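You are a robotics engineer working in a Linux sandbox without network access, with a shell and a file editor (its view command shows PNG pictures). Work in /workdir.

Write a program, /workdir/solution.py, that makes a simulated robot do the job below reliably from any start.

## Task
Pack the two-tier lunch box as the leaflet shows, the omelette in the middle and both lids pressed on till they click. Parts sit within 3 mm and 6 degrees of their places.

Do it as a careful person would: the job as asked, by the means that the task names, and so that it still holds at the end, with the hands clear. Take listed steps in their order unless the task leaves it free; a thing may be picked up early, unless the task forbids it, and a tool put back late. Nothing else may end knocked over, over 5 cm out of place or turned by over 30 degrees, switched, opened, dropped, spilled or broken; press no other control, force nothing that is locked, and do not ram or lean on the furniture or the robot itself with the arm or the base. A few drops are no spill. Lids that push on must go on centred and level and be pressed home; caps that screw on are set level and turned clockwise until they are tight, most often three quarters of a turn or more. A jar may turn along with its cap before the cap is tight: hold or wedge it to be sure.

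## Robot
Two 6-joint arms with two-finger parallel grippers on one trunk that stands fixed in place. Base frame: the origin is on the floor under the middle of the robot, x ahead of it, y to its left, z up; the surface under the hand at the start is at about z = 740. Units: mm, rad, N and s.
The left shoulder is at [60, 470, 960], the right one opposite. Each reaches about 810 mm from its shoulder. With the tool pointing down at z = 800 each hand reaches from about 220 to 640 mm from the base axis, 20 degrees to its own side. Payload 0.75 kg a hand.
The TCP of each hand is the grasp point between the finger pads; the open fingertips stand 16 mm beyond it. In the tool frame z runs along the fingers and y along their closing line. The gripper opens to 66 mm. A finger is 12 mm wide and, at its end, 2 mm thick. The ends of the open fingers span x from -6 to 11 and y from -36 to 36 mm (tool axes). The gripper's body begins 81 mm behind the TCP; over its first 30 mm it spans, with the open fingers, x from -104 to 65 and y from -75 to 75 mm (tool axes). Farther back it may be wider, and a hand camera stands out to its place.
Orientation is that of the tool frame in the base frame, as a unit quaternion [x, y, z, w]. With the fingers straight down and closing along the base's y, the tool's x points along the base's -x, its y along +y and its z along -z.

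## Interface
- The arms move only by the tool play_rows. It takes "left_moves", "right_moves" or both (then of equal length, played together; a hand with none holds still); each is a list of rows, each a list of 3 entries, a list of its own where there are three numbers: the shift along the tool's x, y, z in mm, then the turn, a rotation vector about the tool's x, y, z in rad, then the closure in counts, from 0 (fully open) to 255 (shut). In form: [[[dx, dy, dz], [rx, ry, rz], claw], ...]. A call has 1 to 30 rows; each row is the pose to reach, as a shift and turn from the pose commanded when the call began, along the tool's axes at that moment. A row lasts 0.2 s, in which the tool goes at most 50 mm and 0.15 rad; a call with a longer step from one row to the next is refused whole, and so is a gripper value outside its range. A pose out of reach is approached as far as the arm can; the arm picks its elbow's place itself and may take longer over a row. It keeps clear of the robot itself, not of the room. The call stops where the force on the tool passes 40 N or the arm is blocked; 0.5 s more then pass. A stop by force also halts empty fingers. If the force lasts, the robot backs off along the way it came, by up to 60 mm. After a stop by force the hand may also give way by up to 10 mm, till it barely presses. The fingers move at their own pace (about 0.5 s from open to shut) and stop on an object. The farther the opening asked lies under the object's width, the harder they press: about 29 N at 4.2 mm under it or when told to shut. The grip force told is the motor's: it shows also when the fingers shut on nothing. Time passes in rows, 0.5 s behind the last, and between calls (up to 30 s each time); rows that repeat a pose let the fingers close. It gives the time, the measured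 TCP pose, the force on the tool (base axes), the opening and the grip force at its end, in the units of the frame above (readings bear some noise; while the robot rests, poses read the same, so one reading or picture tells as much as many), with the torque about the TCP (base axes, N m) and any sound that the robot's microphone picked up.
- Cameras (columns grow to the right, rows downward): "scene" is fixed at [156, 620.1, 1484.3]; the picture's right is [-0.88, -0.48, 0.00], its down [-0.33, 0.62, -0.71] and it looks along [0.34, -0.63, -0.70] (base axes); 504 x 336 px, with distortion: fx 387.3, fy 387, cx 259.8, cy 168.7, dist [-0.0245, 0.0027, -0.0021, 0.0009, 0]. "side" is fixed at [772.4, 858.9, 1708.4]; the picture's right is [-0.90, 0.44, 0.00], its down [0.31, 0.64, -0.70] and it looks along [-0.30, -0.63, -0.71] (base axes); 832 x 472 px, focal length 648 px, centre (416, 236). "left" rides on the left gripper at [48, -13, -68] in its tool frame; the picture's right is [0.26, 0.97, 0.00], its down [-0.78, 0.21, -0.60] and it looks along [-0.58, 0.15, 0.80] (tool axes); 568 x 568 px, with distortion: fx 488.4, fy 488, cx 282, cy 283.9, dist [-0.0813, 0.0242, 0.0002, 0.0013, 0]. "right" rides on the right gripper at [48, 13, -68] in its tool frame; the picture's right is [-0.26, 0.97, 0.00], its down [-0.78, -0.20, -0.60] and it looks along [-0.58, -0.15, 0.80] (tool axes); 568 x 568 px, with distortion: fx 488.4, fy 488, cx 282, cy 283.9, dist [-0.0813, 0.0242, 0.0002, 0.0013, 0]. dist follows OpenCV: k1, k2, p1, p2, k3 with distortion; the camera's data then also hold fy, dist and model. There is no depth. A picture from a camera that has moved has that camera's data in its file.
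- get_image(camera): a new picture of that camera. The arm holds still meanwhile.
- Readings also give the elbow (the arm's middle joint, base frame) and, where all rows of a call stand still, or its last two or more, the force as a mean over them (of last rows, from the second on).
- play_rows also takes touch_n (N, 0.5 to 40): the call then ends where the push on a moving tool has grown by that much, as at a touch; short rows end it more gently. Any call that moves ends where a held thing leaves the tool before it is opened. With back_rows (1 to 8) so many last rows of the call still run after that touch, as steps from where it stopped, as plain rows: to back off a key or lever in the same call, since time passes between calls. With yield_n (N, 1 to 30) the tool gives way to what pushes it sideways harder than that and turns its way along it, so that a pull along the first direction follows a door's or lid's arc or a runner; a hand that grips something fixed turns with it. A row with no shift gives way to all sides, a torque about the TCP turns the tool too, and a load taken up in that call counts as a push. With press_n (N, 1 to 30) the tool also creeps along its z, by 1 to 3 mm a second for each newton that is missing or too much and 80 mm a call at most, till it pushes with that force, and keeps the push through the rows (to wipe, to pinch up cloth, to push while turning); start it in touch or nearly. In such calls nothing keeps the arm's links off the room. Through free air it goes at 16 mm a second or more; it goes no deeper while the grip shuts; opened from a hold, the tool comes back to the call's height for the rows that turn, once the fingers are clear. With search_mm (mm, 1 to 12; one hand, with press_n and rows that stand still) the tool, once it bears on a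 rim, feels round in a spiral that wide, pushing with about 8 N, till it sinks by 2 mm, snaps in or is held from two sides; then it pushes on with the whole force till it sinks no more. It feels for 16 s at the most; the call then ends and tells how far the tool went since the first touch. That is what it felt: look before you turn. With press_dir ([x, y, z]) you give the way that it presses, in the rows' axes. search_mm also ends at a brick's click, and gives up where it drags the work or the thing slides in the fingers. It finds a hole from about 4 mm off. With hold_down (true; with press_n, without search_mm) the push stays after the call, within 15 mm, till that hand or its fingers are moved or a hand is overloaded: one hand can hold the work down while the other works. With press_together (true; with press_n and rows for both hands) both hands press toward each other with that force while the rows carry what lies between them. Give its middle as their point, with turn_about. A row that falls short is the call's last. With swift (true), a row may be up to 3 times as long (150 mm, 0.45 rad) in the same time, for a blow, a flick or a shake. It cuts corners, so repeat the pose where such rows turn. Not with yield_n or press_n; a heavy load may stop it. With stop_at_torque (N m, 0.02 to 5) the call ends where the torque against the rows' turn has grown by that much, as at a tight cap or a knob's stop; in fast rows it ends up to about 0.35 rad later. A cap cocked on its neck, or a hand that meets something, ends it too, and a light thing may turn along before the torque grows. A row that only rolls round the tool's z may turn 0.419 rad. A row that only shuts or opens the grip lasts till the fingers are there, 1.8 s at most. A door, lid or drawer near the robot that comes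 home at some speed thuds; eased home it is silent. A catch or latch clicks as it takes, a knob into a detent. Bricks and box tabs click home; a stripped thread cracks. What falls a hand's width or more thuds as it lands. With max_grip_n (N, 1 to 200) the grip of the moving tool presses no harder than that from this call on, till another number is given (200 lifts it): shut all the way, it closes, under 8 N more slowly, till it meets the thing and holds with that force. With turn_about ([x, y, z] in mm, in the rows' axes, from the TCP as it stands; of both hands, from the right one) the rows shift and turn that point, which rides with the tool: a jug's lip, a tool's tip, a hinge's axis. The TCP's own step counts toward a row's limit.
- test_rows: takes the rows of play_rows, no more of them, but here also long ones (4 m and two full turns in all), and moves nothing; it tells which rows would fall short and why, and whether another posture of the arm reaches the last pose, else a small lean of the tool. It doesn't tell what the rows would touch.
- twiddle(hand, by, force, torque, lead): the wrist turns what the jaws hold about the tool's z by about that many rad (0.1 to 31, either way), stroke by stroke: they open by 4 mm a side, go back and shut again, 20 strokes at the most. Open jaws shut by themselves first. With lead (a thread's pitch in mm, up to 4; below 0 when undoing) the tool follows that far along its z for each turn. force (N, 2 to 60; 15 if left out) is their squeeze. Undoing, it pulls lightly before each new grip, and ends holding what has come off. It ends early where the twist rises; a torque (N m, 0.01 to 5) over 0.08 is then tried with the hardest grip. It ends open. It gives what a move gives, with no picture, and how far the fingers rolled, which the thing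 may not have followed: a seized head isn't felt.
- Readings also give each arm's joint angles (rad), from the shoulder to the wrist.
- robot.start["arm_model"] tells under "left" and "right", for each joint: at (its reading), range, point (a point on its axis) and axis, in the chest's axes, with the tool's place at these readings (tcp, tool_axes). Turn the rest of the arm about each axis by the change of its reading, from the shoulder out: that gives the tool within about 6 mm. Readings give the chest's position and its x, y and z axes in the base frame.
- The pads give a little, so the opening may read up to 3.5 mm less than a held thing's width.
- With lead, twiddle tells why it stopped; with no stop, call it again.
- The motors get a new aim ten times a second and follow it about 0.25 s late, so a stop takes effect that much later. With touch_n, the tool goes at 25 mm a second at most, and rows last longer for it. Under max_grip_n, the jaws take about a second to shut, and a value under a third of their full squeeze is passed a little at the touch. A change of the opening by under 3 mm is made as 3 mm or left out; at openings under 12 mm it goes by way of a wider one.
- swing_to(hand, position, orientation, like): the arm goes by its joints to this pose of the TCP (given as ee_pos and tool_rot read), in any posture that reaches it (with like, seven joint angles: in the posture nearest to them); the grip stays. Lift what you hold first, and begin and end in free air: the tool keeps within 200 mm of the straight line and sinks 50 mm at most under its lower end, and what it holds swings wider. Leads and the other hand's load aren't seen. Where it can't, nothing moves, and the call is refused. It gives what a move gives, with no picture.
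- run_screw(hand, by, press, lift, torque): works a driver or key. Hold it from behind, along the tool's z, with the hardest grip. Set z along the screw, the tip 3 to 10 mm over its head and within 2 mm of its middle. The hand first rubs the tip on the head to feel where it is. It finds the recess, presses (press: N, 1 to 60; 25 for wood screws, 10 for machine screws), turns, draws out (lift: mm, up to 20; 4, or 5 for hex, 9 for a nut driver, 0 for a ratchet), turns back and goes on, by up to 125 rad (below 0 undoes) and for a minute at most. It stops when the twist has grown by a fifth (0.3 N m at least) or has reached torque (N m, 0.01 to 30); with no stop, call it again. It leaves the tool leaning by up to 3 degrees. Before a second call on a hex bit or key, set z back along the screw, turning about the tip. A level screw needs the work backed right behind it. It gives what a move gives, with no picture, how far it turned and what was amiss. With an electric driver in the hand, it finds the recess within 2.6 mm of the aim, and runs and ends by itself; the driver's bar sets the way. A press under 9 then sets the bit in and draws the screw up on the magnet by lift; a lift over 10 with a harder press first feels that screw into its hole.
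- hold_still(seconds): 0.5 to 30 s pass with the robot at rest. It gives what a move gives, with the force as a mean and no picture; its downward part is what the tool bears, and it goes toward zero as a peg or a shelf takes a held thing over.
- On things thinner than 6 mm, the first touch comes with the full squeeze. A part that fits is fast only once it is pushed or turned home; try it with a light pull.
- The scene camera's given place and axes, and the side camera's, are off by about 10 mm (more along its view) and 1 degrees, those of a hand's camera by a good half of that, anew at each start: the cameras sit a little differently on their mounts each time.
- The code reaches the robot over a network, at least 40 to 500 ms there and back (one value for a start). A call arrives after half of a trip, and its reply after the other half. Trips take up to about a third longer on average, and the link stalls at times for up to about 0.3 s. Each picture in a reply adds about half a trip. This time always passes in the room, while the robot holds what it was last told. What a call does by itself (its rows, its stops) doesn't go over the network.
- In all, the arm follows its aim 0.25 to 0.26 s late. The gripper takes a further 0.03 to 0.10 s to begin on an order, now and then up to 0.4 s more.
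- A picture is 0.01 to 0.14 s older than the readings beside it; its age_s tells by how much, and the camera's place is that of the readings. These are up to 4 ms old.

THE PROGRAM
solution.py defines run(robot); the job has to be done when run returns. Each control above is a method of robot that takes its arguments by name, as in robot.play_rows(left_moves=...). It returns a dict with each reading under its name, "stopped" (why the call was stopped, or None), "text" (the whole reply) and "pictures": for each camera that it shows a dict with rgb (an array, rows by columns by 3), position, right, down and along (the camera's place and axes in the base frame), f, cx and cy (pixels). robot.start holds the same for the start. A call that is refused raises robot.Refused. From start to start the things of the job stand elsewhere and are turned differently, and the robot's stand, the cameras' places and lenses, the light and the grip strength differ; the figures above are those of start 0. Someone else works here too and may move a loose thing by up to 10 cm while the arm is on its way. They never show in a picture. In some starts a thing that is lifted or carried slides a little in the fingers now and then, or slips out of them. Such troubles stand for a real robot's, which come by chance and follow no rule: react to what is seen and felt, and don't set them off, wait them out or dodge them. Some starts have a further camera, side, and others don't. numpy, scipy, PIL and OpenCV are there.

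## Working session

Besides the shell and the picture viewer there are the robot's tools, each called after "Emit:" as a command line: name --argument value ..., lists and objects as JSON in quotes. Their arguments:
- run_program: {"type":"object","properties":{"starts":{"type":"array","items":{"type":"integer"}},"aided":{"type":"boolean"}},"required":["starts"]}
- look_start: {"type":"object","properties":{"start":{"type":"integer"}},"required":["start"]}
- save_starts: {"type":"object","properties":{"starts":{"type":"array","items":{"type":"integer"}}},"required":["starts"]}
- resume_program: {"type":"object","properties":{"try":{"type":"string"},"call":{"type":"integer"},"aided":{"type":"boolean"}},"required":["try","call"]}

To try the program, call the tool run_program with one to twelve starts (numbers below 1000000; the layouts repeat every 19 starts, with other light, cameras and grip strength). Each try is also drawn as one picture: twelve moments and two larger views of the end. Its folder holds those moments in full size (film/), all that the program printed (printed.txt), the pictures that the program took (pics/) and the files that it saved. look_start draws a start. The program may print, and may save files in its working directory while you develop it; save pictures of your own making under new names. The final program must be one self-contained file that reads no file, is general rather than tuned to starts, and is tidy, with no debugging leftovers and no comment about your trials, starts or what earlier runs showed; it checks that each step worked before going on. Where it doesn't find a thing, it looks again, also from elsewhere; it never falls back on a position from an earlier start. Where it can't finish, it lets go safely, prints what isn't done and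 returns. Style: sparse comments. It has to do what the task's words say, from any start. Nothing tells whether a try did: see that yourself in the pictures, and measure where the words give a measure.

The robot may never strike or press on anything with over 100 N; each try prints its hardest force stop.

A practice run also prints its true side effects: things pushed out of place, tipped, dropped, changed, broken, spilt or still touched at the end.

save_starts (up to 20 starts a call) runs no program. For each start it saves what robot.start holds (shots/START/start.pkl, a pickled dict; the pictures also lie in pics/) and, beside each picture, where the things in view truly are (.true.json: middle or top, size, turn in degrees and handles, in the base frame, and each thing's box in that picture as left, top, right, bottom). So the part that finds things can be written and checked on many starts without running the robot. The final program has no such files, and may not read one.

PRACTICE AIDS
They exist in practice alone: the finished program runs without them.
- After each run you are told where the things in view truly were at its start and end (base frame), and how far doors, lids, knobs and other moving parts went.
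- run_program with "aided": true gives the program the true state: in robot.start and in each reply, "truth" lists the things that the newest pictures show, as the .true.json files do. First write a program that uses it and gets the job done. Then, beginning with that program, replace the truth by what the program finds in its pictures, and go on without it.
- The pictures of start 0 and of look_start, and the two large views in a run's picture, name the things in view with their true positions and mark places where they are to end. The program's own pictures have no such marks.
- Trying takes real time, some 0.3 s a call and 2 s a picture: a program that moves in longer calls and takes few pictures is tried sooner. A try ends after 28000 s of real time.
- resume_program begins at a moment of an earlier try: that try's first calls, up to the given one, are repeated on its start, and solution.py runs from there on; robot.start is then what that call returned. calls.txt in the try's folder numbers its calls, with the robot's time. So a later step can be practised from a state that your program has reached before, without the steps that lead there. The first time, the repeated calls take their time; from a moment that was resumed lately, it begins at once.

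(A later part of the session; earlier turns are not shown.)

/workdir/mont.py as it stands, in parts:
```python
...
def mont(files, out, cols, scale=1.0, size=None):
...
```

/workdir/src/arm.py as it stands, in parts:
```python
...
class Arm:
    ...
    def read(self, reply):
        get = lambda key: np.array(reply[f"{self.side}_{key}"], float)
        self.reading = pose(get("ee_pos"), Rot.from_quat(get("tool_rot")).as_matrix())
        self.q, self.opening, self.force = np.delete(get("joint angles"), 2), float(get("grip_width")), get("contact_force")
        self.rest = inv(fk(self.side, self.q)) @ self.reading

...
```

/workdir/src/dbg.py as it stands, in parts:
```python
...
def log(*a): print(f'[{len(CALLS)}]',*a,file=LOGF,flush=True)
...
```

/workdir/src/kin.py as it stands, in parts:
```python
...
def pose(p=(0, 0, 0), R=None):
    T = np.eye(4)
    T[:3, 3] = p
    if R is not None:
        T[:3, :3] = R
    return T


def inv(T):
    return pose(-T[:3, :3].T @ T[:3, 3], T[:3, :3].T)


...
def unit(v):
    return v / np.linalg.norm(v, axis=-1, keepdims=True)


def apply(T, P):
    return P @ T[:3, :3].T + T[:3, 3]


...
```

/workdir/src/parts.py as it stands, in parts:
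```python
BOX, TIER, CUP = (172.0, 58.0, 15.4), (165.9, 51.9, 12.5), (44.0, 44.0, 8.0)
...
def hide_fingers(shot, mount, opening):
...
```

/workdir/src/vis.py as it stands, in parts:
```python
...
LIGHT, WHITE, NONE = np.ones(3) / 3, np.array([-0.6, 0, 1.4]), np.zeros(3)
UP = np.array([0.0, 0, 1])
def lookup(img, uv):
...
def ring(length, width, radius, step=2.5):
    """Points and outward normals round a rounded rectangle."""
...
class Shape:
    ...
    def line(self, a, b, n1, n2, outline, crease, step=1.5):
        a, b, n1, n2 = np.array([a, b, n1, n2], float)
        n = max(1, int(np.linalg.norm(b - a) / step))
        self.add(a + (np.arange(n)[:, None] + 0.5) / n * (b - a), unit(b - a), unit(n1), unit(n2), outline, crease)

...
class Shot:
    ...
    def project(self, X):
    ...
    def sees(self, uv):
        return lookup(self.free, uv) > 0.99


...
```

```bash
cd /workdir && cat src/dbg.py src/exp4.py dev.py crop.py mont.py layouts.py
```

```text
import pickle, traceback
NAMES={'rice tier':'rice','upper tier':'upper','inner lid':'inner','lunch box lid':'lid','bean cup':'bean','omelette cup':'omelette','tomato cup':'tomato','divider':'divider','divider rack':'rack'}
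def truth_poses(things):
    out={}
    for t in things:
        if t['name'] in NAMES:
            n=NAMES[t['name']]; k=n+('2' if n in out else '')
            out[k]=pose([*t['centre'][:2],t['foot_top_z'][0]],rz(np.radians(t['yaw']+(90 if n=='divider' else 0))))
    return out
np.set_printoptions(precision=1,suppress=True,linewidth=200)
LOGF=open('log.txt','w'); CALLS=[]; VIEWS=[]
def log(*a): print(f'[{len(CALLS)}]',*a,file=LOGF,flush=True)
def fmt(T): return untwist(T)*[1,1,1,57.3,57.3,57.3]
class Tap:
    def __init__(s,robot): s.robot=robot; s.start=robot.start; s.Refused=robot.Refused
    def __getattr__(s,name):
        def call(**kw):
            r=getattr(s.robot,name)(**kw); CALLS.append((name,kw,r)); s.last=r
            extra=[l for l in r['text'].split('\n') if not l.startswith(('left_','right_','chest','clock','truth'))]
            if name!='get_image' and (extra or r['stopped']): log('   >>',r['stopped'],extra)
            return r
        return call
def overlay(w,arm,shot,tag):
    im=(255*(shot.rgb[...,::-1]/255)**.7).astype(np.uint8).copy()
    for b in w.things.values():
        e=trace(shot,inv(arm.camera())@b.at(),b.shape,w.blockers(arm,b))
        if not len(e.uv): continue
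        d,s=steps(shot,e,3); s=(s*np.exp(-.5*(d/1.2)**2)).max(1)
        for u,s in zip(e.uv,s): cv2.circle(im,tuple((u*16).round().astype(int)),12,(255,255,0) if s>.4 else (255,0,255),-1,cv2.LINE_AA,4)
    cv2.putText(im,f'{len(CALLS)} {arm.side} {tag}',(4,560),0,.55,(0,255,255),1,cv2.LINE_AA)
    cv2.imwrite(f'ov_{len(CALLS):04d}.jpg',im)
def guarded(job):
    def run(robot):
        tap=Tap(robot)
        try: job(tap)
        except Exception: log(traceback.format_exc()); print(traceback.format_exc()[-300:])
        pickle.dump((robot.start,CALLS),open('calls.pkl','wb'))
    return run
def seed(robot):
    w=World(robot); TP=truth_poses(robot.start['truth'])
    for side,a in w.arms.items():
        log('mount',a.find_mount(Shot(robot.start['pictures'][side])))
        go(a,pose([300,-330*SIGN[side],1000],down(0)))
    for c in ('scene','left','right'):
        for n,T in truth_poses(robot.get_image(camera=c)['truth']).items(): TP.setdefault(n,T)
    for n,T in TP.items(): w.add(n,T,2,1)
    for n in ('divider','divider2'): w.things[n].put(w.things['rack'],inv(TP['rack'])@TP[n],spread(.5,.8,.1,1,2,1),spread(.3,.3,.03,.3,1,.3))
    return w
def go(a,T):
    q=a.joints(T); a.follow([q],40)
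def look(w,a,*wanted,tag=''):
    shot=w.shoot(a); out=[]; cam=inv(a.camera())
    for n,b in sorted(w.things.items(),key=lambda kv:np.linalg.norm(unit(apply(cam,kv[1].at()[:3,3]))-UP)+('div' in kv[0])-2*(kv[0] in wanted)):
        s=w.observe(a,shot,b,n in wanted)
        if s is not None: out.append(f'{n}:{s:.2f}')
    log('look',a.side,tag,*out); overlay(w,a,shot,tag)
def view(w,a,c,yaw,pitch,dist):
    for k in range(20):
        R=down(yaw,pitch); T=pose(c-R@(a.mount[:3,2]*dist+a.mount[:3,3]),R)
        if a.reaches(T,.2): break
        pitch+=.05
    go(a,T)
def up(T,d): return pose([0,0,d])@T
def state(a,tag,T=None):
    log('  ',tag,'z %.1f'%apply(a.at(),TIP)[2],'err',None if T is None else np.r_[apply(a.at(),TIP)-apply(T,TIP),57.3*rotvec(a.at()[:3,:3]@T[:3,:3].T)],'F',a.force,'open',a.opening,'lead',(a.command-a.reading)[:3,3],'bias',a.bias*1e3)
def pick(w,a,n,z,pitch=0.,turns=(0,2),force=15,opening=66,along=0):
    b=w.things[n]; opts=[]
    for k in turns:
        G=pose([along,0,z],down(k*np.pi/2,pitch))@pose(-TIP); T=b.at()@G
        if a.reaches(T): opts.append((abs(a.joints(T)[5]),k,G))
    G=min(opts,key=lambda o:o[0])[2]; top=b.size[2]-z
    a.claw=claw_for(opening)
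    go(a,up(b.at()@G,top+90)); a.line(up(b.at()@G,top+60)); look(w,a,n,tag='far')
    a.line(up(b.at()@G,top+12)); a.settle(up(b.at()@G,top+12),sideways=1.5,height=3); look(w,a,n,tag='near')
    a.line(b.at()@G,6); state(a,'down',b.at()@G); a.settle(b.at()@G,sideways=1,height=1); state(a,'settled',b.at()@G)
    a.grip(0,max_grip_n=force); state(a,'gripped',b.at()@G); log('grip force',w.robot.last[a.side+'_grip_force'])
    H=inv(a.at())@b.at(); H[1,3]-=apply(H,[along,0,z])[1]
    b.put(a,H,spread(1.5,1,1.5,3,3,2),spread(1,.3,1,1,2,.5),(along,0,z))
    look(w,a,n,tag='gripped'); log('in hand',fmt(G@b.local()))
    a.line(up(a.at(),25),10); look(w,a,n,tag='lifted'); log('in hand',fmt(G@b.local())); state(a,'lifted')
    a.line(up(a.at(),100)); return G
def truth(w,*names):
    r=w.robot.get_image(camera='scene')
    for t in r['truth']:
        if NAMES.get(t['name']) in names: log('   truth',t['name'],t['centre'],t['yaw'],t.get('tilt'),t['foot_top_z'])
def job(robot):
    w=seed(robot); L,R=w.arms['left'],w.arms['right']; t=w.things
    for a,names in ((R,['lid','bean','rice']),(L,['upper','rice','inner'])):
        for k,n in enumerate(names):
            view(w,a,t[n].at()[:3,3],(.2+.5*k)*SIGN[a.side],-.1,260); look(w,a,n)
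        if a is R: go(a,pose([300,-330,1000],down(0)))
    G=pick(w,L,'inner',7.5)
    b=t['inner']; opts=[t['rice'].at()@pose([0,0,36],rz(k*np.pi)) for k in (0,1)]
    k=min((0,1),key=lambda k:abs(L.joints(opts[k]@inv(b.local()))[5])); seat=pose([0,0,36],rz(k*np.pi))
    hand=lambda d,y=0: t['rice'].at()@seat@pose([0,y,d])@inv(b.local())
    for y in (-70,70):
        go(L,hand(70,y)); look(w,L,'inner','rice',tag='beside'); log('in hand',fmt(G@b.local()))
    ends=lambda: apply(b.local(),np.array([[80,0,0],[-80,0,0.]]))
    L.line(hand(50)); L.line(hand(20),8); look(w,L,'inner',tag='above'); log('in hand',fmt(G@b.local()))
    L.line(hand(9),5); state(L,'low',hand(9)); L.settle(hand(9),ends(),.5,1.); state(L,'settled',hand(9))
    base=hand(0); bias=L.bias.copy()
    for d in (3,0,-3,-6,-10,-15,-20):
        L.line(up(base,d),4); L.bias=bias.copy(); state(L,f'down {d}',base)
        if d in(-3,-20): look(w,L,'inner',tag='down'); log('in hand',fmt(G@b.local())); truth(w,'inner','rice')
    for f in (10,20,30):
        L.send([L.command]*15,press_n=f); state(L,f'press {f}',base); truth(w,'inner','rice')
    look(w,L,'inner',tag='pressed'); log('in hand',fmt(G@b.local()))
    L.grip(66); state(L,'open',base)
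    for k in range(4):
        L.send([up(L.command,10*j) for j in (1,2)]); state(L,'up',base)
    truth(w,'inner','rice')
run=guarded(job)
import sys,pickle,glob,json,time,os
for _f in ('kin','vis','parts','belief','arm','world'): exec(compile(open(f'/workdir/src/{_f}.py').read(),_f+'.py','exec'))
from mont import mont
np.set_printoptions(precision=2,suppress=True,linewidth=200)
NAMES={'rice tier':'rice','upper tier':'upper','inner lid':'inner','lunch box lid':'lid','bean cup':'bean','omelette cup':'omelette','tomato cup':'tomato','divider':'divider','divider rack':'rack'}
def truth_poses(things):
    out={}
    for t in things:
        if t['name'] in NAMES:
            n=NAMES[t['name']]; k=n+('2' if n in out else '')
            out[k]=pose([*t['centre'][:2],t['foot_top_z'][0]],rz(np.radians(t['yaw']+(90 if n=='divider' else 0))))
    return out
def tool(r,h): return pose(r[h+'_ee_pos'], Rot.from_quat(r[h+'_tool_rot']).as_matrix())
def draw(shot,items,scale=1,im=None,gamma=.7):
    if im is None: im=cv2.resize((255*(shot.rgb[...,::-1]/255)**gamma).astype(np.uint8),None,fx=scale,fy=scale,interpolation=cv2.INTER_CUBIC)
    for T,shape,others in items:
        e=trace(shot,T,shape,others)
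        if not len(e.uv): continue
        d,s=steps(shot,e,3); s=(s*np.exp(-.5*(d/1.2)**2)).max(1)
        for u,s in zip(e.uv,s): cv2.circle(im,tuple(((u+.5)*scale*16-8).round().astype(int)),12,(255,255,0) if s>.4 else (255,0,255),-1,cv2.LINE_AA,4)
    return im
import sys,cv2,numpy as np
from mont import mont
# crop.py out cols scale file:x0,y0,x1,y1 ...
ims=[]
for a in sys.argv[4:]:
    f,b=a.split(':'); x0,y0,x1,y1=map(int,b.split(','))
    im=cv2.imread(f)[y0:y1,x0:x1]
    im=(255*(im/255.)**0.6).astype(np.uint8)
    ims.append(im)
mont(ims,sys.argv[1],int(sys.argv[2]),float(sys.argv[3]))
import sys, cv2, numpy as np
def mont(files, out, cols, scale=1.0, size=None):
    ims=[cv2.imread(f) if isinstance(f,str) else f for f in files]
    if size: ims=[cv2.resize(i,size,interpolation=cv2.INTER_AREA) for i in ims]
    elif scale!=1: ims=[cv2.resize(i,None,fx=scale,fy=scale,interpolation=cv2.INTER_AREA if scale<1 else cv2.INTER_CUBIC) for i in ims]
    h=max(i.shape[0] for i in ims); w=max(i.shape[1] for i in ims)
    rows=(len(ims)+cols-1)//cols
    M=np.zeros((rows*h,cols*w,3),np.uint8)
    for k,i in enumerate(ims):
        M[(k//cols)*h:(k//cols)*h+i.shape[0],(k%cols)*w:(k%cols)*w+i.shape[1]]=i
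    cv2.imwrite(out,M)
if __name__=='__main__':
    mont(sys.argv[4:],sys.argv[1],int(sys.argv[2]),float(sys.argv[3]))
import json, numpy as np, cv2
from mont import mont
ims=[]
for i in range(19):
    T={}
    for c in ['scene','side','left','right']:
        for k,x in enumerate(json.load(open(f'shots/{i}/pics/000_{c}.true.json'))['things']):
            T[(x['name'],tuple(x['centre']))]=x
    im=np.full((300,400,3),255,np.uint8); s=0.4
    P=lambda x,y:(int(200-y*s+40),int(300-(x-150)*s))
    for sy in (470,-470): cv2.circle(im,P(60,sy),int(595*s),(200,200,200),1)
    line=f'{i:2d} '
    for x in T.values():
        a=np.radians(x['yaw']); R=np.array([[np.cos(a),-np.sin(a)],[np.sin(a),np.cos(a)]])
        pts=[P(*(np.array(x['centre'][:2])+R@(np.array(x['size'][:2])*q/2))) for q in np.array([(1,1),(1,-1),(-1,-1),(-1,1)])]
        col={'rice tier':(255,0,0),'upper tier':(0,0,0),'inner lid':(150,150,150),'lunch box lid':(0,0,200),'bean cup':(0,160,0),'omelette cup':(0,200,220),'tomato cup':(150,100,255)}.get(x['name'],(0,100,160))
        cv2.polylines(im,[np.array(pts)],True,col,2)
        if x['name'] in ('rice tier','upper tier','inner lid','lunch box lid','bean cup','omelette cup','tomato cup','divider rack'):
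            c=x['centre']; dl=np.hypot(c[0]-60,c[1]-470); dr=np.hypot(c[0]-60,c[1]+470)
            sy=470 if dl<dr else -470
            rad=np.degrees(np.arctan2(c[1]-sy,c[0]-60)); rel=(x['yaw']-rad+90)%180-90
            line+=f"{x['name'][:4]} {'L' if dl<dr else 'R'}{min(dl,dr):.0f}/{rel:3.0f} "
    print(line)
    cv2.putText(im,str(i),(5,20),0,0.7,(0,0,0),2); cv2.rectangle(im,(0,0),(399,299),(0,0,0),1)
    ims.append(im)
mont(ims,'v/lay.png',4)
```

View /workdir/v/lay.png

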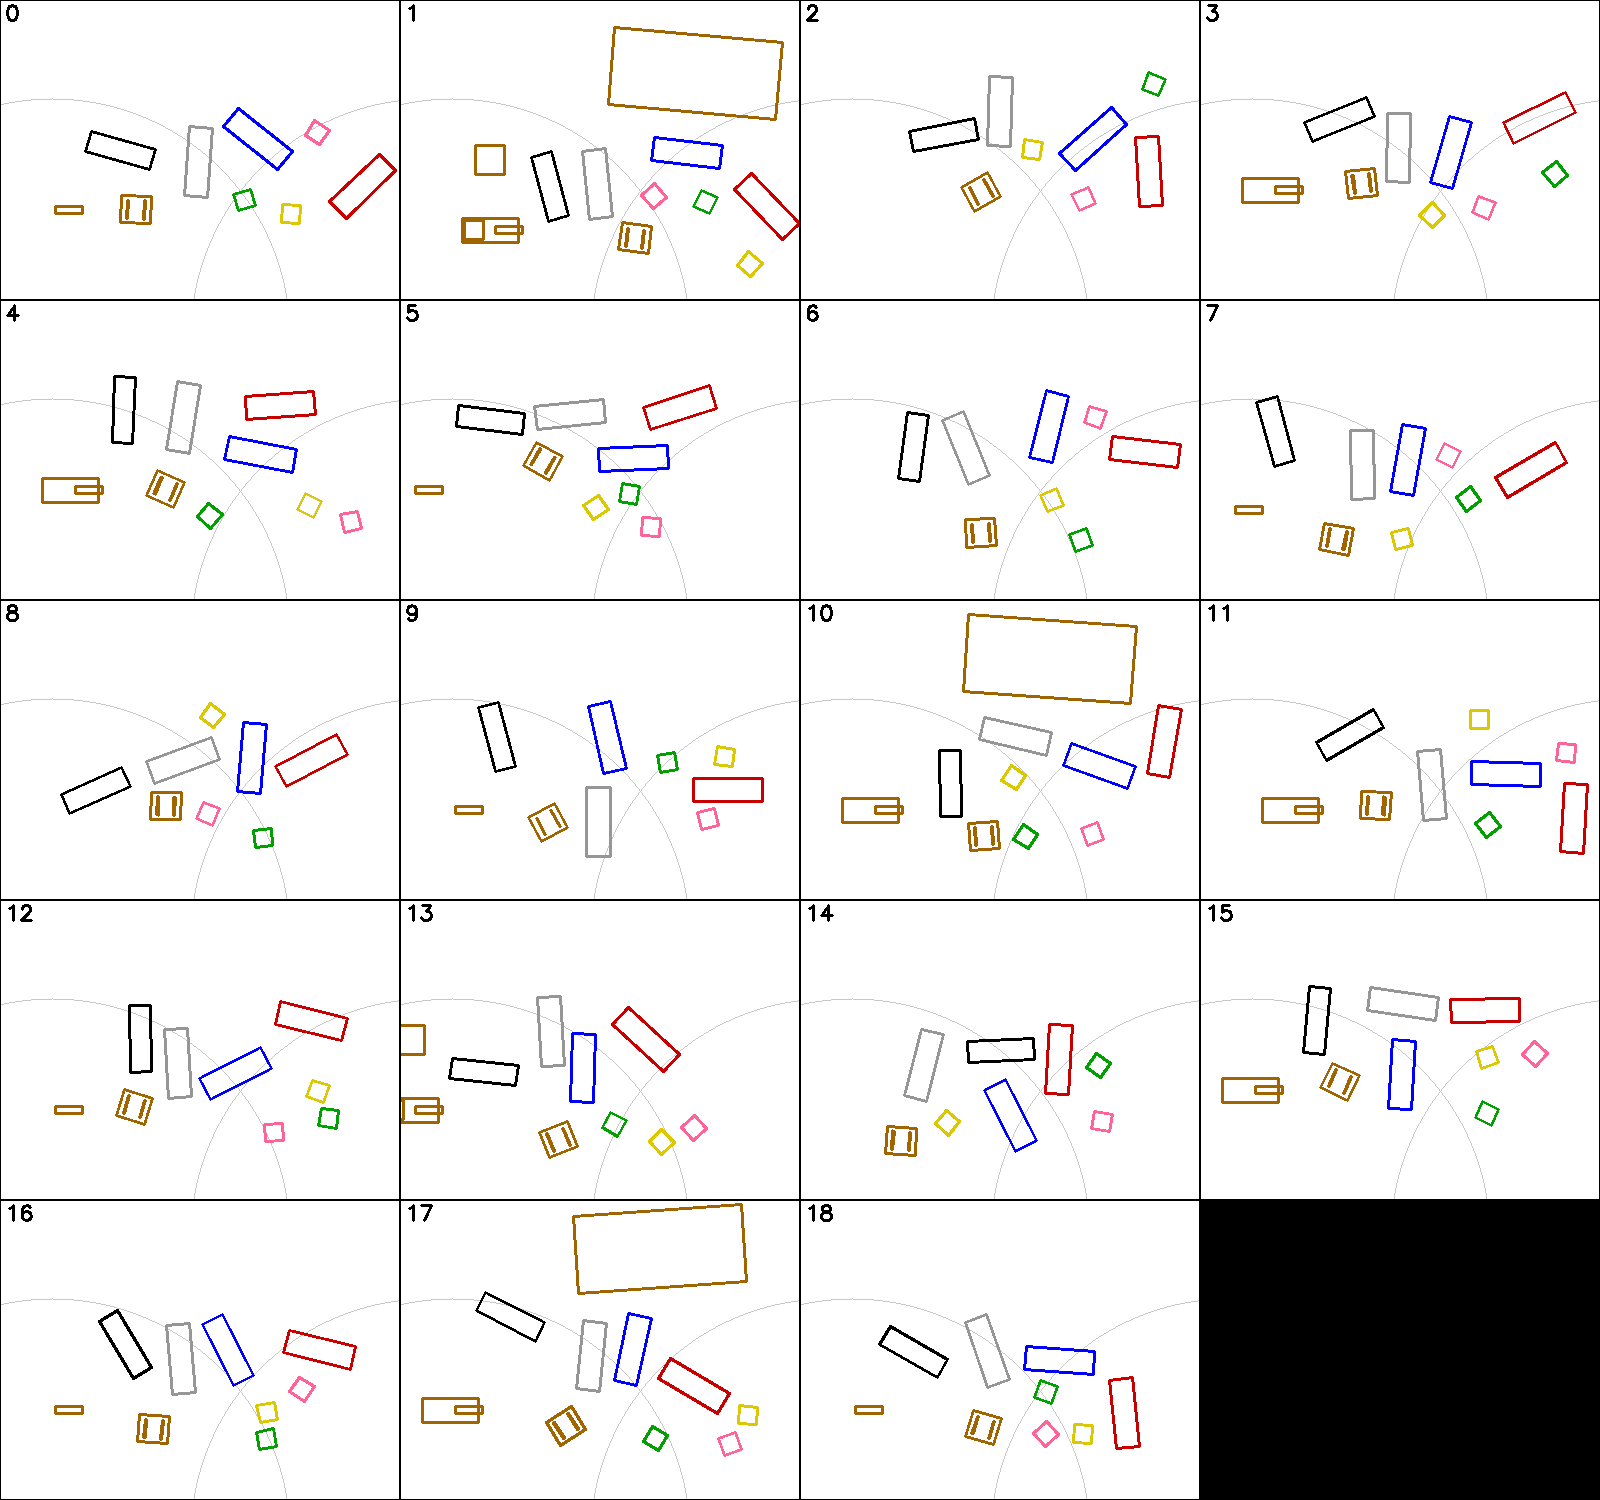

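```bash
cd /workdir && python layouts.py && ls runs/007_start14 runs/007_start14/pics && cat runs/007_start14/log.txt | cut -c1-230 | grep -v "joints allow" | tail -60
```

```text
 0 rice R650/ 10 uppe L494/-86 bean R570/-36 omel R459/-51 toma R579/-61 inne L568/ 36 lunc R408/-70 divi L379/-59 
 1 rice R577/ 45 uppe L447/ 48 bean R454/ 22 omel R265/  0 toma R558/-10 inne L526/ 50 lunc R358/ 19 divi L519/-35 
 2 rice R596/-82 uppe L552/-54 bean R656/-38 omel L649/ 36 toma R498/-22 inne L672/ 31 lunc R456/-23 divi L484/-19 
 3 rice R637/-60 uppe L584/-46 bean R444/-74 omel L543/ 11 toma R483/-70 inne L597/ 37 lunc R589/-86 divi L469/-47 
 4 rice R616/ 36 uppe L593/ 16 bean L496/ 11 omel R440/-67 toma R345/ 68 inne L637/ 22 lunc R685/ 61 divi L465/-75 
 5 rice L635/-41 uppe L548/-87 bean L568/ 42 omel L482/ 83 toma R520/-61 inne L627/-56 lunc R680/ 75 divi L492/ 88 
 6 rice R688/-55 uppe L497/ 10 bean R439/-37 omel R555/-30 toma R640/ 40 inne L550/ 53 lunc R505/ 59 divi L413/-36 
 7 rice L588/ 32 uppe L514/ 22 bean R526/-12 omel L447/ 70 toma R636/ 20 inne L510/ 34 lunc R480/ 90 divi L322/-60 
 8 rice R626/-50 uppe L379/-49 bean R479/-53 omel L681/ -2 toma L496/ 30 inne L548/-33 lunc R527/ 84 divi L432/-50 
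 9 rice L630/ 51 uppe L509/ 28 bean R591/ 56 omel R517/ 51 toma R419/-32 inne L464/ 52 lunc R443/ 55 divi L372/-22 
10 rice R533/ 33 uppe L454/ 34 bean L500/ 27 omel L566/-77 toma R424/-32 inne L645/-64 lunc R511/-28 divi L413/-33 
11 rice R507/ 52 uppe L559/-34 bean R446/-15 omel R657/-34 toma R483/-24 inne L586/ 55 lunc R324/-29 divi L449/-50 
12 rice L613/-14 uppe L541/ 25 bean R385/ 42 omel R455/ 34 toma R464/-53 inne L535/ 39 lunc R611/ 47 divi L383/-74 
13 rice L532/ 36 uppe L418/-85 bean L493/-63 omel R478/ 73 toma R432/ -8 inne L568/ 29 lunc R670/  4 divi L359/-21 
14 rice L497/ 80 uppe L595/-48 bean R535/ 17 omel L370/-90 toma R425/-57 inne L463/  9 lunc R610/-47 divi L268/-67 
15 rice L550/ 40 uppe L562/ 12 bean R466/ 16 omel R569/ 71 toma R511/-70 inne L692/-65 lunc R667/ 59 divi L444/-85 
16 rice L640/ 70 uppe L513/ 52 bean R471/ 42 omel R507/-41 toma R484/-73 inne L547/ 41 lunc R539/ 46 divi L369/-50 
17 rice L649/ 32 uppe L567/ 78 bean R495/ 88 omel R362/-38 toma R336/ 62 inne L569/ 32 lunc R504/ 17 divi L396/-11 
18 rice R608/ 42 uppe L485/ 79 bean R580/-71 omel R444/-58 toma R522/ 72 inne L573/ 55 lunc R401/-34 divi L426/-56 
runs/007_start14:
calls.pkl
calls.txt
film
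film.png
log.txt
ov_0007.jpg
ov_0009.jpg
ov_0011.jpg
ov_0014.jpg
ov_0016.jpg
ov_0018.jpg
ov_0021.jpg
ov_0026.jpg
ov_0033.jpg
ov_0035.jpg
ov_0038.jpg
ov_0040.jpg
ov_0043.jpg
ov_0051.jpg
ov_0057.jpg
ov_0065.jpg
pics
printed.txt
solution.py

runs/007_start14/pics:
000_left.json
000_left.png
000_right.json
000_right.png
000_scene.json
000_scene.png
000_side.json
000_side.png
004_scene.json
004_scene.png
005_left.json
005_left.png
006_right.json
006_right.png
008_right.json
008_right.png
011_right.json
011_right.png
013_right.json
013_right.png
017_left.json
017_left.png
020_left.json
020_left.png
022_left.json
022_left.png
026_left.json
026_left.png
032_left.json
032_left.png
040_left.json
040_left.png
043_left.json
043_left.png
047_left.json
047_left.png
049_left.json
049_left.png
053_left.json
053_left.png
062_left.json
062_left.png
063_scene.json
063_scene.png
069_left.json
069_left.png
070_scene.json
070_scene.png
072_scene.json
072_scene.png
074_scene.json
074_scene.png
076_scene.json
076_scene.png
077_left.json
077_left.png
084_scene.json
084_scene.png
[0] mount 0.862636545947342
[1] mount 0.9782145821124294
[7] look right  lid:0.81
[9] look right  bean:0.79 lid:0.87
[11] look right  rice:0.57 omelette:0.80 inner:0.74
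[14] look left  upper:0.79
[16] look left  rice:0.77 upper:0.85 lid:0.80 bean:0.64
[18] look left  inner:0.81 upper:0.61
[21] look left far inner:0.76
[26] look left near inner:0.58
[27]    down z 746.0 err [-3.   0.9 -1.5  0.1  0.7 -0. ] F [-3.8  1.6  1.7] open 66.1 lead [ 1.6  1.2 -1.8] bias [ 0.5  9.1 -0.9 12.6  5.6 -6.1]
[31]    settled z 748.1 err [-0.8  0.9  0.6  0.1  0.1  0.1] F [-4.   2.2  0.8] open 66.1 lead [ 3.  -0.2 -0. ] bias [-0.1  5.6 -0.2 13.4  6.9 -7.1]
[32]    gripped z 748.2 err [ 0.2  0.5  0.7  0.1 -0.1 -0. ] F [-2.   1.7  0.8] open 57.7 lead [ 2.   0.2 -0.2] bias [-0.1  5.6 -0.2 13.4  6.9 -7.1]
[32] grip force 12.7
[33] look left gripped inner:0.49
[33] in hand [-0.1 -0.  -0.7 -0.1  0.   0. ]
[35] look left lifted inner:0.49
[35] in hand [-0.1 -0.  -0.7 -0.1  0.   0. ]
[35]    lifted z 771.7 err None F [-0.9 -0.1 -2.6] open 57.7 lead [ 6.3  0.3 11.7] bias [-0.1  5.6 -0.2 13.4  6.9 -7.1]
[38] look left beside inner:0.52
[38] in hand [-0.6 -0.3 -5.4 -0.9 -0.9  0.1]
[40] look left beside inner:0.54
[40] in hand [-0.2 -0.2 -5.7 -0.3 -0.7  0.1]
[43] look left above inner:0.57
[43] in hand [-0.  -0.2 -5.7 -0.1 -0.7  0.1]
[44]    low z 796.6 err [ 2.   0.8 -1.6  0.5 -0.2  0.1] F [-0.6  0.6  0.6] open 57.1 lead [-2.3  1.4 -3.8] bias [-0.3  8.8 -1.4  5.7  6.3 -2.6]
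[47]    settled z 798.6 err [ 0.3  0.1  0.3 -0.  -0.1  0.2] F [ 1.7 -1.9 -2.4] open 57.1 lead [ 0.2 -2.   7.6] bias [-0.1  6.7  0.1 -0.9  3.5  2.5]
[48]    down 3 z 790.9 err [-1.   1.3  1.6  0.   0.2 -0.1] F [-1.7  2.9  2.1] open 57.1 lead [-0.9  0.3 -3.6] bias [-0.1  6.7  0.1 -0.9  3.5  2.5]
[49]    down 0 z 789.8 err [ 0.6 -0.7  0.6 -0.1  0.  -0.1] F [-4.9  4.8  3.1] open 57.1 lead [ 0.7 -1.3 -1.9] bias [-0.1  6.7  0.1 -0.9  3.5  2.5]
[50]    down -3 z 789.5 err [ 1.1 -1.3  0.3 -0.2 -0.1 -0.1] F [-0.6  1.3  5.9] open 57.1 lead [-2.9  2.9 -8.3] bias [-0.1  6.7  0.1 -0.9  3.5  2.5]
[51] look left down inner:0.57
[51] in hand [ 0.4 -0.1 -5.8  0.1 -1.6  0.1]
[52]    truth rice tier [362.0, 73.0, 761.0] -153.0 0 [740.0, 782.0]
[52]    truth inner lid [363.0, 73.0, 786.0] 27.0 0 [777.0, 795.0]
[53]    down -6 z 789.7 err [ 1.1 -1.4  0.5 -0.2 -0.3 -0.1] F [-0.9  1.5 10.6] open 57.1 lead [ -3.2   2.8 -11.4] bias [-0.1  6.7  0.1 -0.9  3.5  2.5]
[54]    down -10 z 789.6 err [ 1.4 -1.9  0.4 -0.4 -0.4  0. ] F [-3.7  3.8 14.3] open 57.1 lead [ -3.6   3.3 -15.3] bias [-0.1  6.7  0.1 -0.9  3.5  2.5]
[55]    down -15 z 787.2 err [ 2.5 -3.3 -2.  -0.6 -0.6 -0. ] F [-2.2  3.1 17.4] open 57.1 lead [ -4.6   4.7 -17.9] bias [-0.1  6.7  0.1 -0.9  3.5  2.5]
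[56]    down -20 z 785.8 err [ 3.3 -4.3 -3.4 -1.  -0.8 -0. ] F [-3.6  4.4 20.6] open 57.1 lead [ -4.4   6.3 -21.5] bias [-0.1  6.7  0.1 -0.9  3.5  2.5]
[57] look left down inner:0.56
[57] in hand [ 0.5  0.2 -3.4  1.  -1.4  0.1]
[58]    truth rice tier [365.0, 70.0, 761.0] -153.0 0 [740.0, 782.0]
[58]    truth inner lid [365.0, 70.0, 785.0] 27.0 0 [776.0, 794.0]
[59]    press 10 z 785.9 err [ 3.3 -4.3 -3.3 -1.  -0.8 -0. ] F [ 0.4 -0.3  9.3] open 57.1 lead [ -4.4   6.3 -21.6] bias [-0.1  6.7  0.1 -0.9  3.5  2.5]
[60]    truth rice tier [365.0, 70.0, 761.0] -153.0 0 [740.0, 782.0]
[60]    truth inner lid [365.0, 70.0, 785.0] 27.0 0 [776.0, 794.0]
[61]    press 20 z 785.7 err [ 3.6 -4.8 -3.5 -1.3 -0.8 -0. ] F [-3.   3.8 19.5] open 57.1 lead [ -4.7   6.7 -21.4] bias [-0.1  6.7  0.1 -0.9  3.5  2.5]
[62]    truth rice tier [365.0, 69.0, 761.0] -153.0 0 [740.0, 782.0]
[62]    truth inner lid [365.0, 69.0, 785.0] 27.0 0 [776.0, 794.0]
[63]    press 30 z 770.8 err [  5.2  -6.5 -18.5  -1.5  -1.    0. ] F [-6.5  8.5 31.7] open 57.7 lead [-6.3  8.4 -6.5] bias [-0.1  6.7  0.1 -0.9  3.5  2.5]
[64]    truth rice tier [366.0, 67.0, 761.0] -153.0 0 [740.0, 782.0]
[64]    truth inner lid [366.0, 67.0, 785.0] 27.0 0 [776.0, 794.0]
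[65] look left pressed inner:0.26
[65] in hand [ 0.5  0.2 -3.4  1.  -1.4  0.1]
[66]    open z 771.6 err [  5.3  -7.3 -17.7  -1.7  -1.    0.2] F [ 0.7 -2.  -0.9] open 66.1 lead [-6.4  9.1 -7.3] bias [-0.1  6.7  0.1 -0.9  3.5  2.5]
[67]    up z 760.3 err [  1.2  -1.1 -28.9  -0.1   0.1   0. ] F [ 1.4 -3.3  0.7] open 66.1 lead [-2.4  3.5 24. ] bias [-0.1  6.7  0.1 -0.9  3.5  2.5]
[68]    up z 768.1 err [ -3.    3.4 -21.1   1.    1.1   0.1] F [ 2.4 -4.3 -2.4] open 66.1 lead [ 1.6 -0.6 36.3] bias [-0.1  6.7  0.1 -0.9  3.5  2.5]
[69]    up z 788.1 err [-4.4  5.5 -1.1  1.3  1.3  0.1] F [ 0.4 -0.2 -2.9] open 66.1 lead [ 3.  -2.6 36.3] bias [-0.1  6.7  0.1 -0.9  3.5  2.5]
[70]    up z 807.0 err [-4.6  5.4 17.8  1.4  1.4  0.2] F [ 0.   0.4 -2.8] open 66.1 lead [ 3.2 -2.5 37.4] bias [-0.1  6.7  0.1 -0.9  3.5  2.5]
[71]    truth rice tier [360.0, 77.0, 761.0] -153.0 0 [740.0, 782.0]
[71]    truth inner lid [360.0, 77.0, 785.0] 27.0 0 [776.0, 794.0]
```

View /workdir/start0/pics/000_side.png

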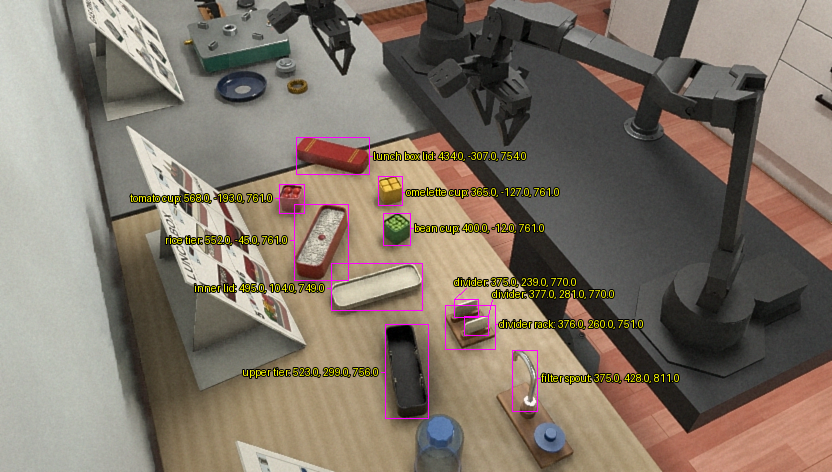

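```bash
cd /workdir && python mont.py v/a.png 2 1.3 runs/007_start14/pics/032_left.png runs/007_start14/pics/043_left.png runs/007_start14/ov_0026.jpg runs/007_start14/ov_0035.jpg
```

```text
(no output)
```

View /workdir/v/a.png

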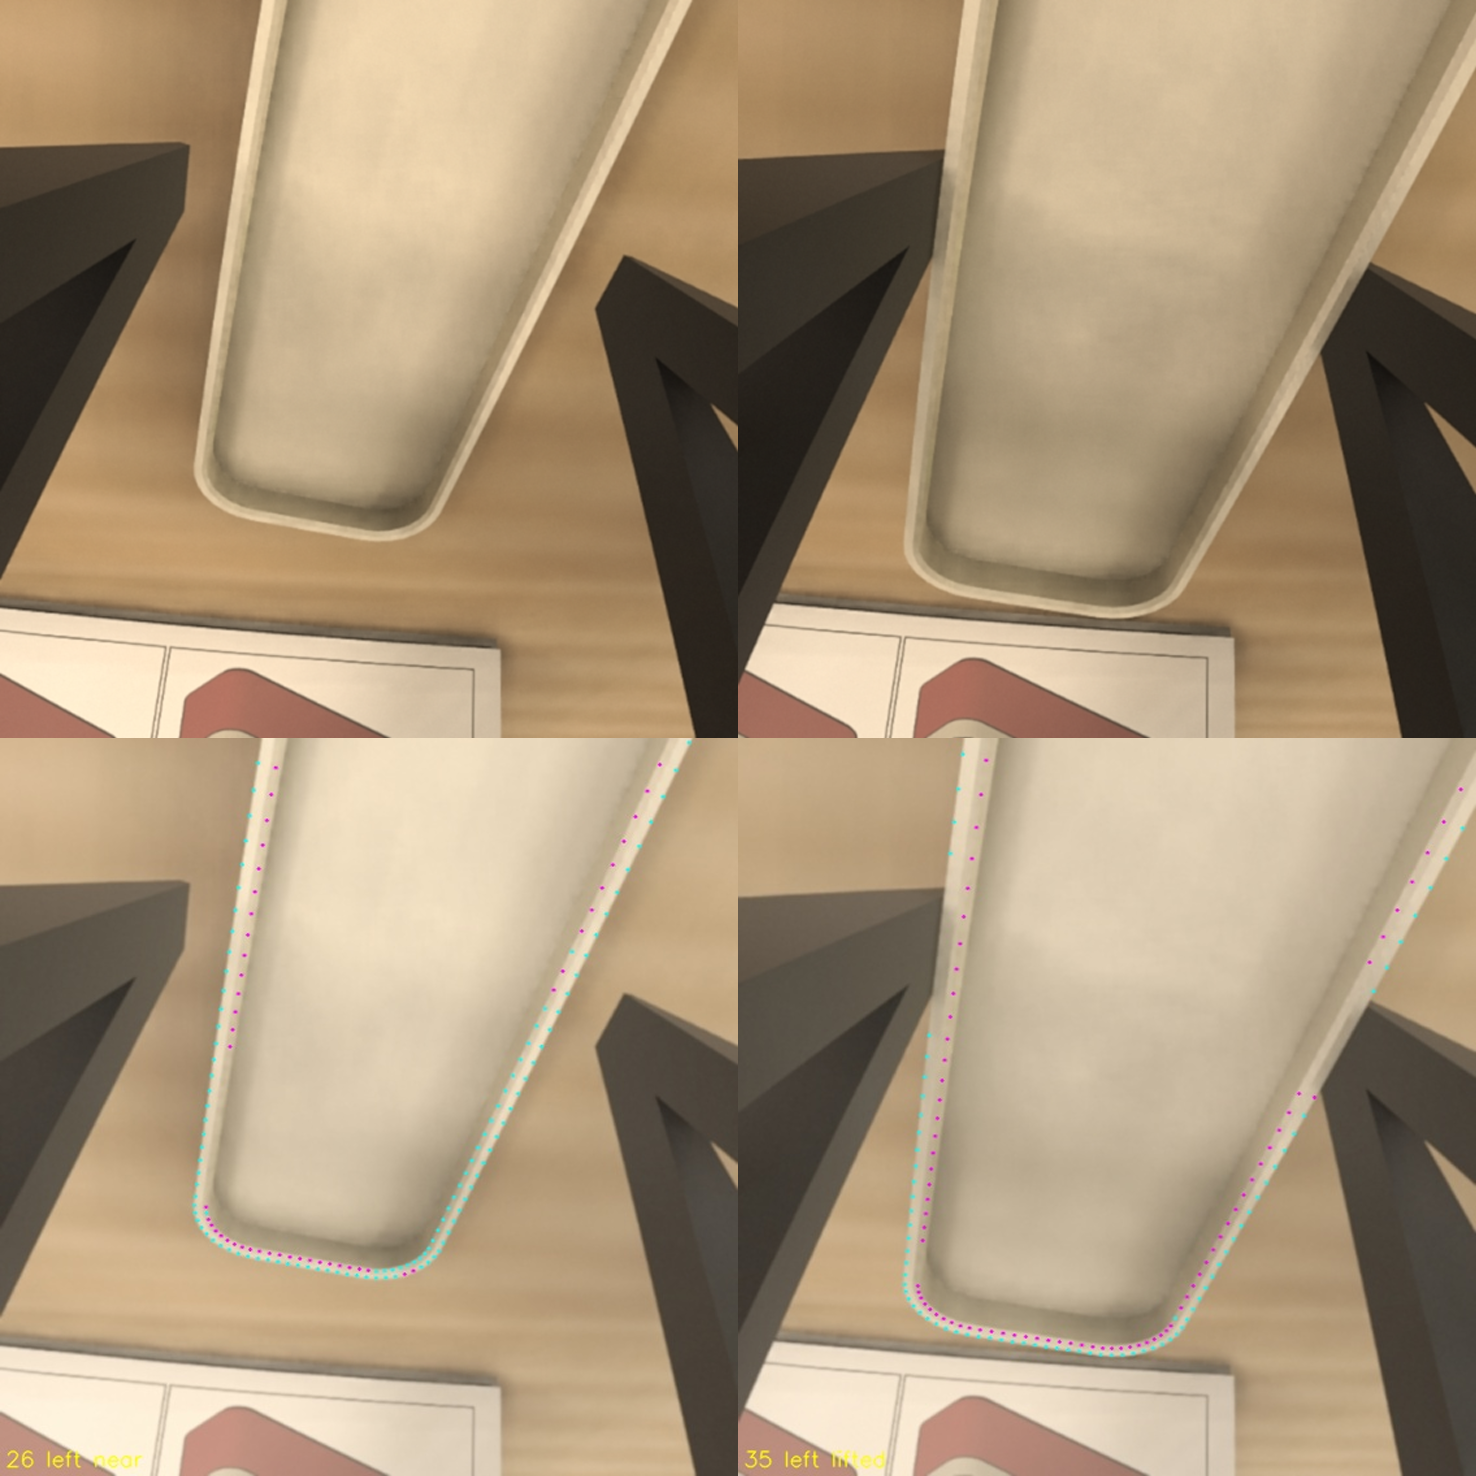

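```bash
cd /workdir && cat t_ekf.py t_ribs.py an2.py
```

```text
exec(open('dev.py').read())
class R:
    def get_image(s,camera): return dict(pictures={camera:s.pic})
rng=np.random.default_rng(0); OUT=[]
for run in sys.argv[1:]:
    LOG,PICS=pickle.load(open(f'runs/{run}/log.pkl','rb')); TP=truth_poses(PICS[0]['truth'])
    r=R(); r.start=pickle.load(open(f'shots/{run.split("start")[1]}/start.pkl','rb')); w=World(r)
    for n,T in TP.items():
        w.add(n,T@twist(planar(6,3)*rng.normal(size=6)),8,4)
    for n in ('divider','divider2'): w.things[n].put(w.things['rack'],inv(TP['rack'])@TP[n],spread(.5,.8,.1,1,2,1),spread(.3,.3,.03,.3,1,.3))
    done=set(); P0=w.belief.P.copy()
    for ps in (1,):
      w.belief.P=P0.copy(); inn=[]
      for P in PICS[3:]:
        a=w.arms[P['cam']]; a.read(P['r']); r.pic=P['pic']; t=time.time()
        if a not in done: a.find_mount(Shot(P['pic'])); done.add(a)
        shot=w.shoot(a); out=[]; before=a.at()
        for n,b in sorted(w.things.items(),key=lambda kv:np.linalg.norm(unit(apply(inv(a.camera()),kv[1].at()[:3,3]))-UP)+('div' in kv[0])):
            v=w.belief.P[b.index[0],b.index[0]]; lo=w.belief.loosen; flag=[]; w.belief.loosen=lambda *a:(flag.append(1),lo(*a))
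            s=w.observe(a,shot,b); w.belief.loosen=lo
            if s is not None: out.append(f'{n}:{s:.2f}'+'!'*len(flag))
        d=untwist(inv(before)@a.at())*[1,1,1,57,57,57]; inn.append(d)
        if '!' in ''.join(out): print(ps,len(inn),P['cam'][0],d,*out)
        if ps: OUT.append((P['pic'],a.camera(),{n:b.at() for n,b in w.things.items()}))
      print(run,ps,'median innovation',np.median(np.abs(inn),0)); print(np.array([(w.things[n].at()-T)[:2,3] for n,T in TP.items()]).T)
      for a in w.arms.values(): print(w.belief.x[a.index]*np.where(ARM_ERRORS<.1,57.3,1))
pickle.dump(OUT,open('ekf.pkl','wb'))
exec(open('dev.py').read())
O=pickle.load(open('ekf.pkl','rb')); ims=[]
def rect(P,side):
    acc=0;n=0; out=[]
    for pic,cam,B in O:
        shot=Shot(pic); shot.rgb=np.asarray(pic['rgb'],np.float32)
        for flip in (0,1):
            T=inv(cam)@B['upper']@pose(R=rz(np.pi*flip)); eye=inv(T)[:3,3]; c=P.reshape(-1,3).mean(0); d=unit(eye-c)
            uv=shot.project(apply(T,P))
            if np.linalg.norm(eye-c)<260 and shot.sees(uv).all() and side(d): out.append((np.linalg.norm(eye-c),d,lookup(shot.rgb,uv)))
    return out
x,z=np.meshgrid(np.arange(15,39,.0625),np.arange(34,0,-.0625))
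for r,d,im in sorted(rect(np.stack([x,0*x+21,z],-1),lambda d:d[1]<-.3 and abs(d[0])<.45),key=lambda v:v[0])[:6]:
    im=(255*(im[...,::-1]/255)**.6).astype(np.uint8).copy()
    for v in range(16,39,2): cv2.line(im,((v-15)*16,0),((v-15)*16,12 if v%10 else 30),(0,255,255))
    for v in range(0,34,2): cv2.line(im,(0,(34-v)*16),(12 if v%10 else 30,(34-v)*16),(0,255,255))
    cv2.putText(im,str(d),(30,50),0,.5,(0,255,0)); ims.append(im)
x,y=np.meshgrid(np.arange(15,39,.0625),np.arange(30,10,-.0625))
for r,d,im in sorted(rect(np.stack([x,y,0*x+30],-1),lambda d:d[2]>.8 and d[1]<0.05),key=lambda v:v[0])[:6]:
    im=(255*(im[...,::-1]/255)**.6).astype(np.uint8).copy()
    for v in range(16,39,2): cv2.line(im,((v-15)*16,0),((v-15)*16,12 if v%10 else 30),(0,255,255))
    for v in range(10,30,2): cv2.line(im,(0,(30-v)*16),(12 if v%10 else 30,(30-v)*16),(0,255,255))
    cv2.putText(im,str(d),(30,50),0,.5,(0,255,0)); ims.append(im)
mont(ims,'v/a.png',6,.85)
exec(open('dev.py').read())
def jac(h,q):
    T=fk(h,q); J=[]
    for k in range(6):
        U=fk(h,q+np.eye(6)[k]*1e-5); J.append(np.r_[(U-T)[:3,3]/1000,rotvec(U[:3,:3]@T[:3,:3].T)]*1e5)
    return np.array(J).T
start,C=pickle.load(open('runs/007_start14/calls.pkl','rb')); h='left'; cmd=tool(start,h)
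for i,(n,kw,r) in enumerate(C):
    if n=='play_rows' and 'left_moves' in kw:
        d=kw['left_moves'][-1]; cmd=cmd@twist(np.r_[d[0],d[1]])
        if i>43:
            q=ik(h,tool(r,h)); W=np.r_[r.get(h+'_mean force',r[h+'_contact_force']),r[h+'_ft_torque']]
            print(i+1,r['clock'],(q-ik(h,cmd))*1e3,'tau',jac(h,q).T@W,W,jac(h,q)[2])
```

```bash
cd /workdir && cat > t_ring.py <<'EOF'
exec(open('dev.py').read())
O=pickle.load(open('ekf.pkl','rb'))
def scan(views,dims,insets,zs,colour):
    P,N=ring(*dims); acc=np.zeros((len(zs),len(insets))); cnt=acc+1e-6
    for shot,T in views:
        eye=inv(T)[:3,3]; lev=np.log(shot.rgb+10)@colour
        for i,z in enumerate(zs):
            Q=P[None]-insets[:,None,None]*N+z*UP; ray=unit(eye-Q); ok=(-(ray*N).sum(-1)>0.15)&(np.linalg.norm(eye-Q,axis=-1)<200)
            uv=shot.project(apply(T,Q)); d=unit(shot.project(apply(T,Q-0.1*N-0.1*UP))-uv)
            t=unit(shot.project(apply(T,Q+0.1*np.cross(UP,N)))-uv); d=unit(d-t*(d*t).sum(-1,keepdims=True))
            ok&=shot.sees(uv); g=lookup(lev.astype(np.float32),uv-.6*d)-lookup(lev.astype(np.float32),uv+.6*d)
            acc[i]+=(np.clip(g,-.08,.08)*ok).sum(1); cnt[i]+=ok.sum(1)
    return acc/cnt
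def show(m,insets,zs):
    im=cv2.applyColorMap(cv2.resize(np.clip(128+m/np.abs(m).max()*127,0,255).astype(np.uint8),None,fx=5,fy=5,interpolation=cv2.INTER_NEAREST),cv2.COLORMAP_JET)
    for k,v in enumerate(insets):
        if abs(v-round(v))<.01: cv2.line(im,(k*5+2,0),(k*5+2,9999),(90,90,90)); cv2.putText(im,'%d'%round(v),(k*5+4,12),0,.4,(0,0,0))
    for k,v in enumerate(zs):
        if abs(v-round(v))<.01: cv2.line(im,(0,k*5+2),(9999,k*5+2),(90,90,90)); cv2.putText(im,'%d'%round(v),(0,k*5),0,.4,(0,0,0))
    return im
ims=[]
for n,dims,H,col in (('inner',BOX,18,LIGHT),('rice',BOX,42,LIGHT),('upper',TIER,32,LIGHT),('bean',CUP,42,LIGHT)):
    views=[]
    for pic,cam,B in O:
        T=inv(cam)@B[n]
        if np.linalg.norm(T[:3,3])<280:
            s=Shot(pic); hide_fingers(s,pose([48,0,-68],np.array([[0,-.8,-.6],[1,0,0],[0,-.6,.8]])),66); views.append((s,T))
    insets=np.arange(-1,6.01,.1); zs=np.arange(H+1,H-14.01,-.1)
    print(n,len(views)); ims.append(show(scan(views,dims,insets,zs,col),insets,zs))
mont(ims,'v/a.png',4)
EOF
python t_ring.py
```

```text
inner 41
rice 54
upper 30
bean 44kin.py:57: RuntimeWarning: invalid value encountered in divide
```

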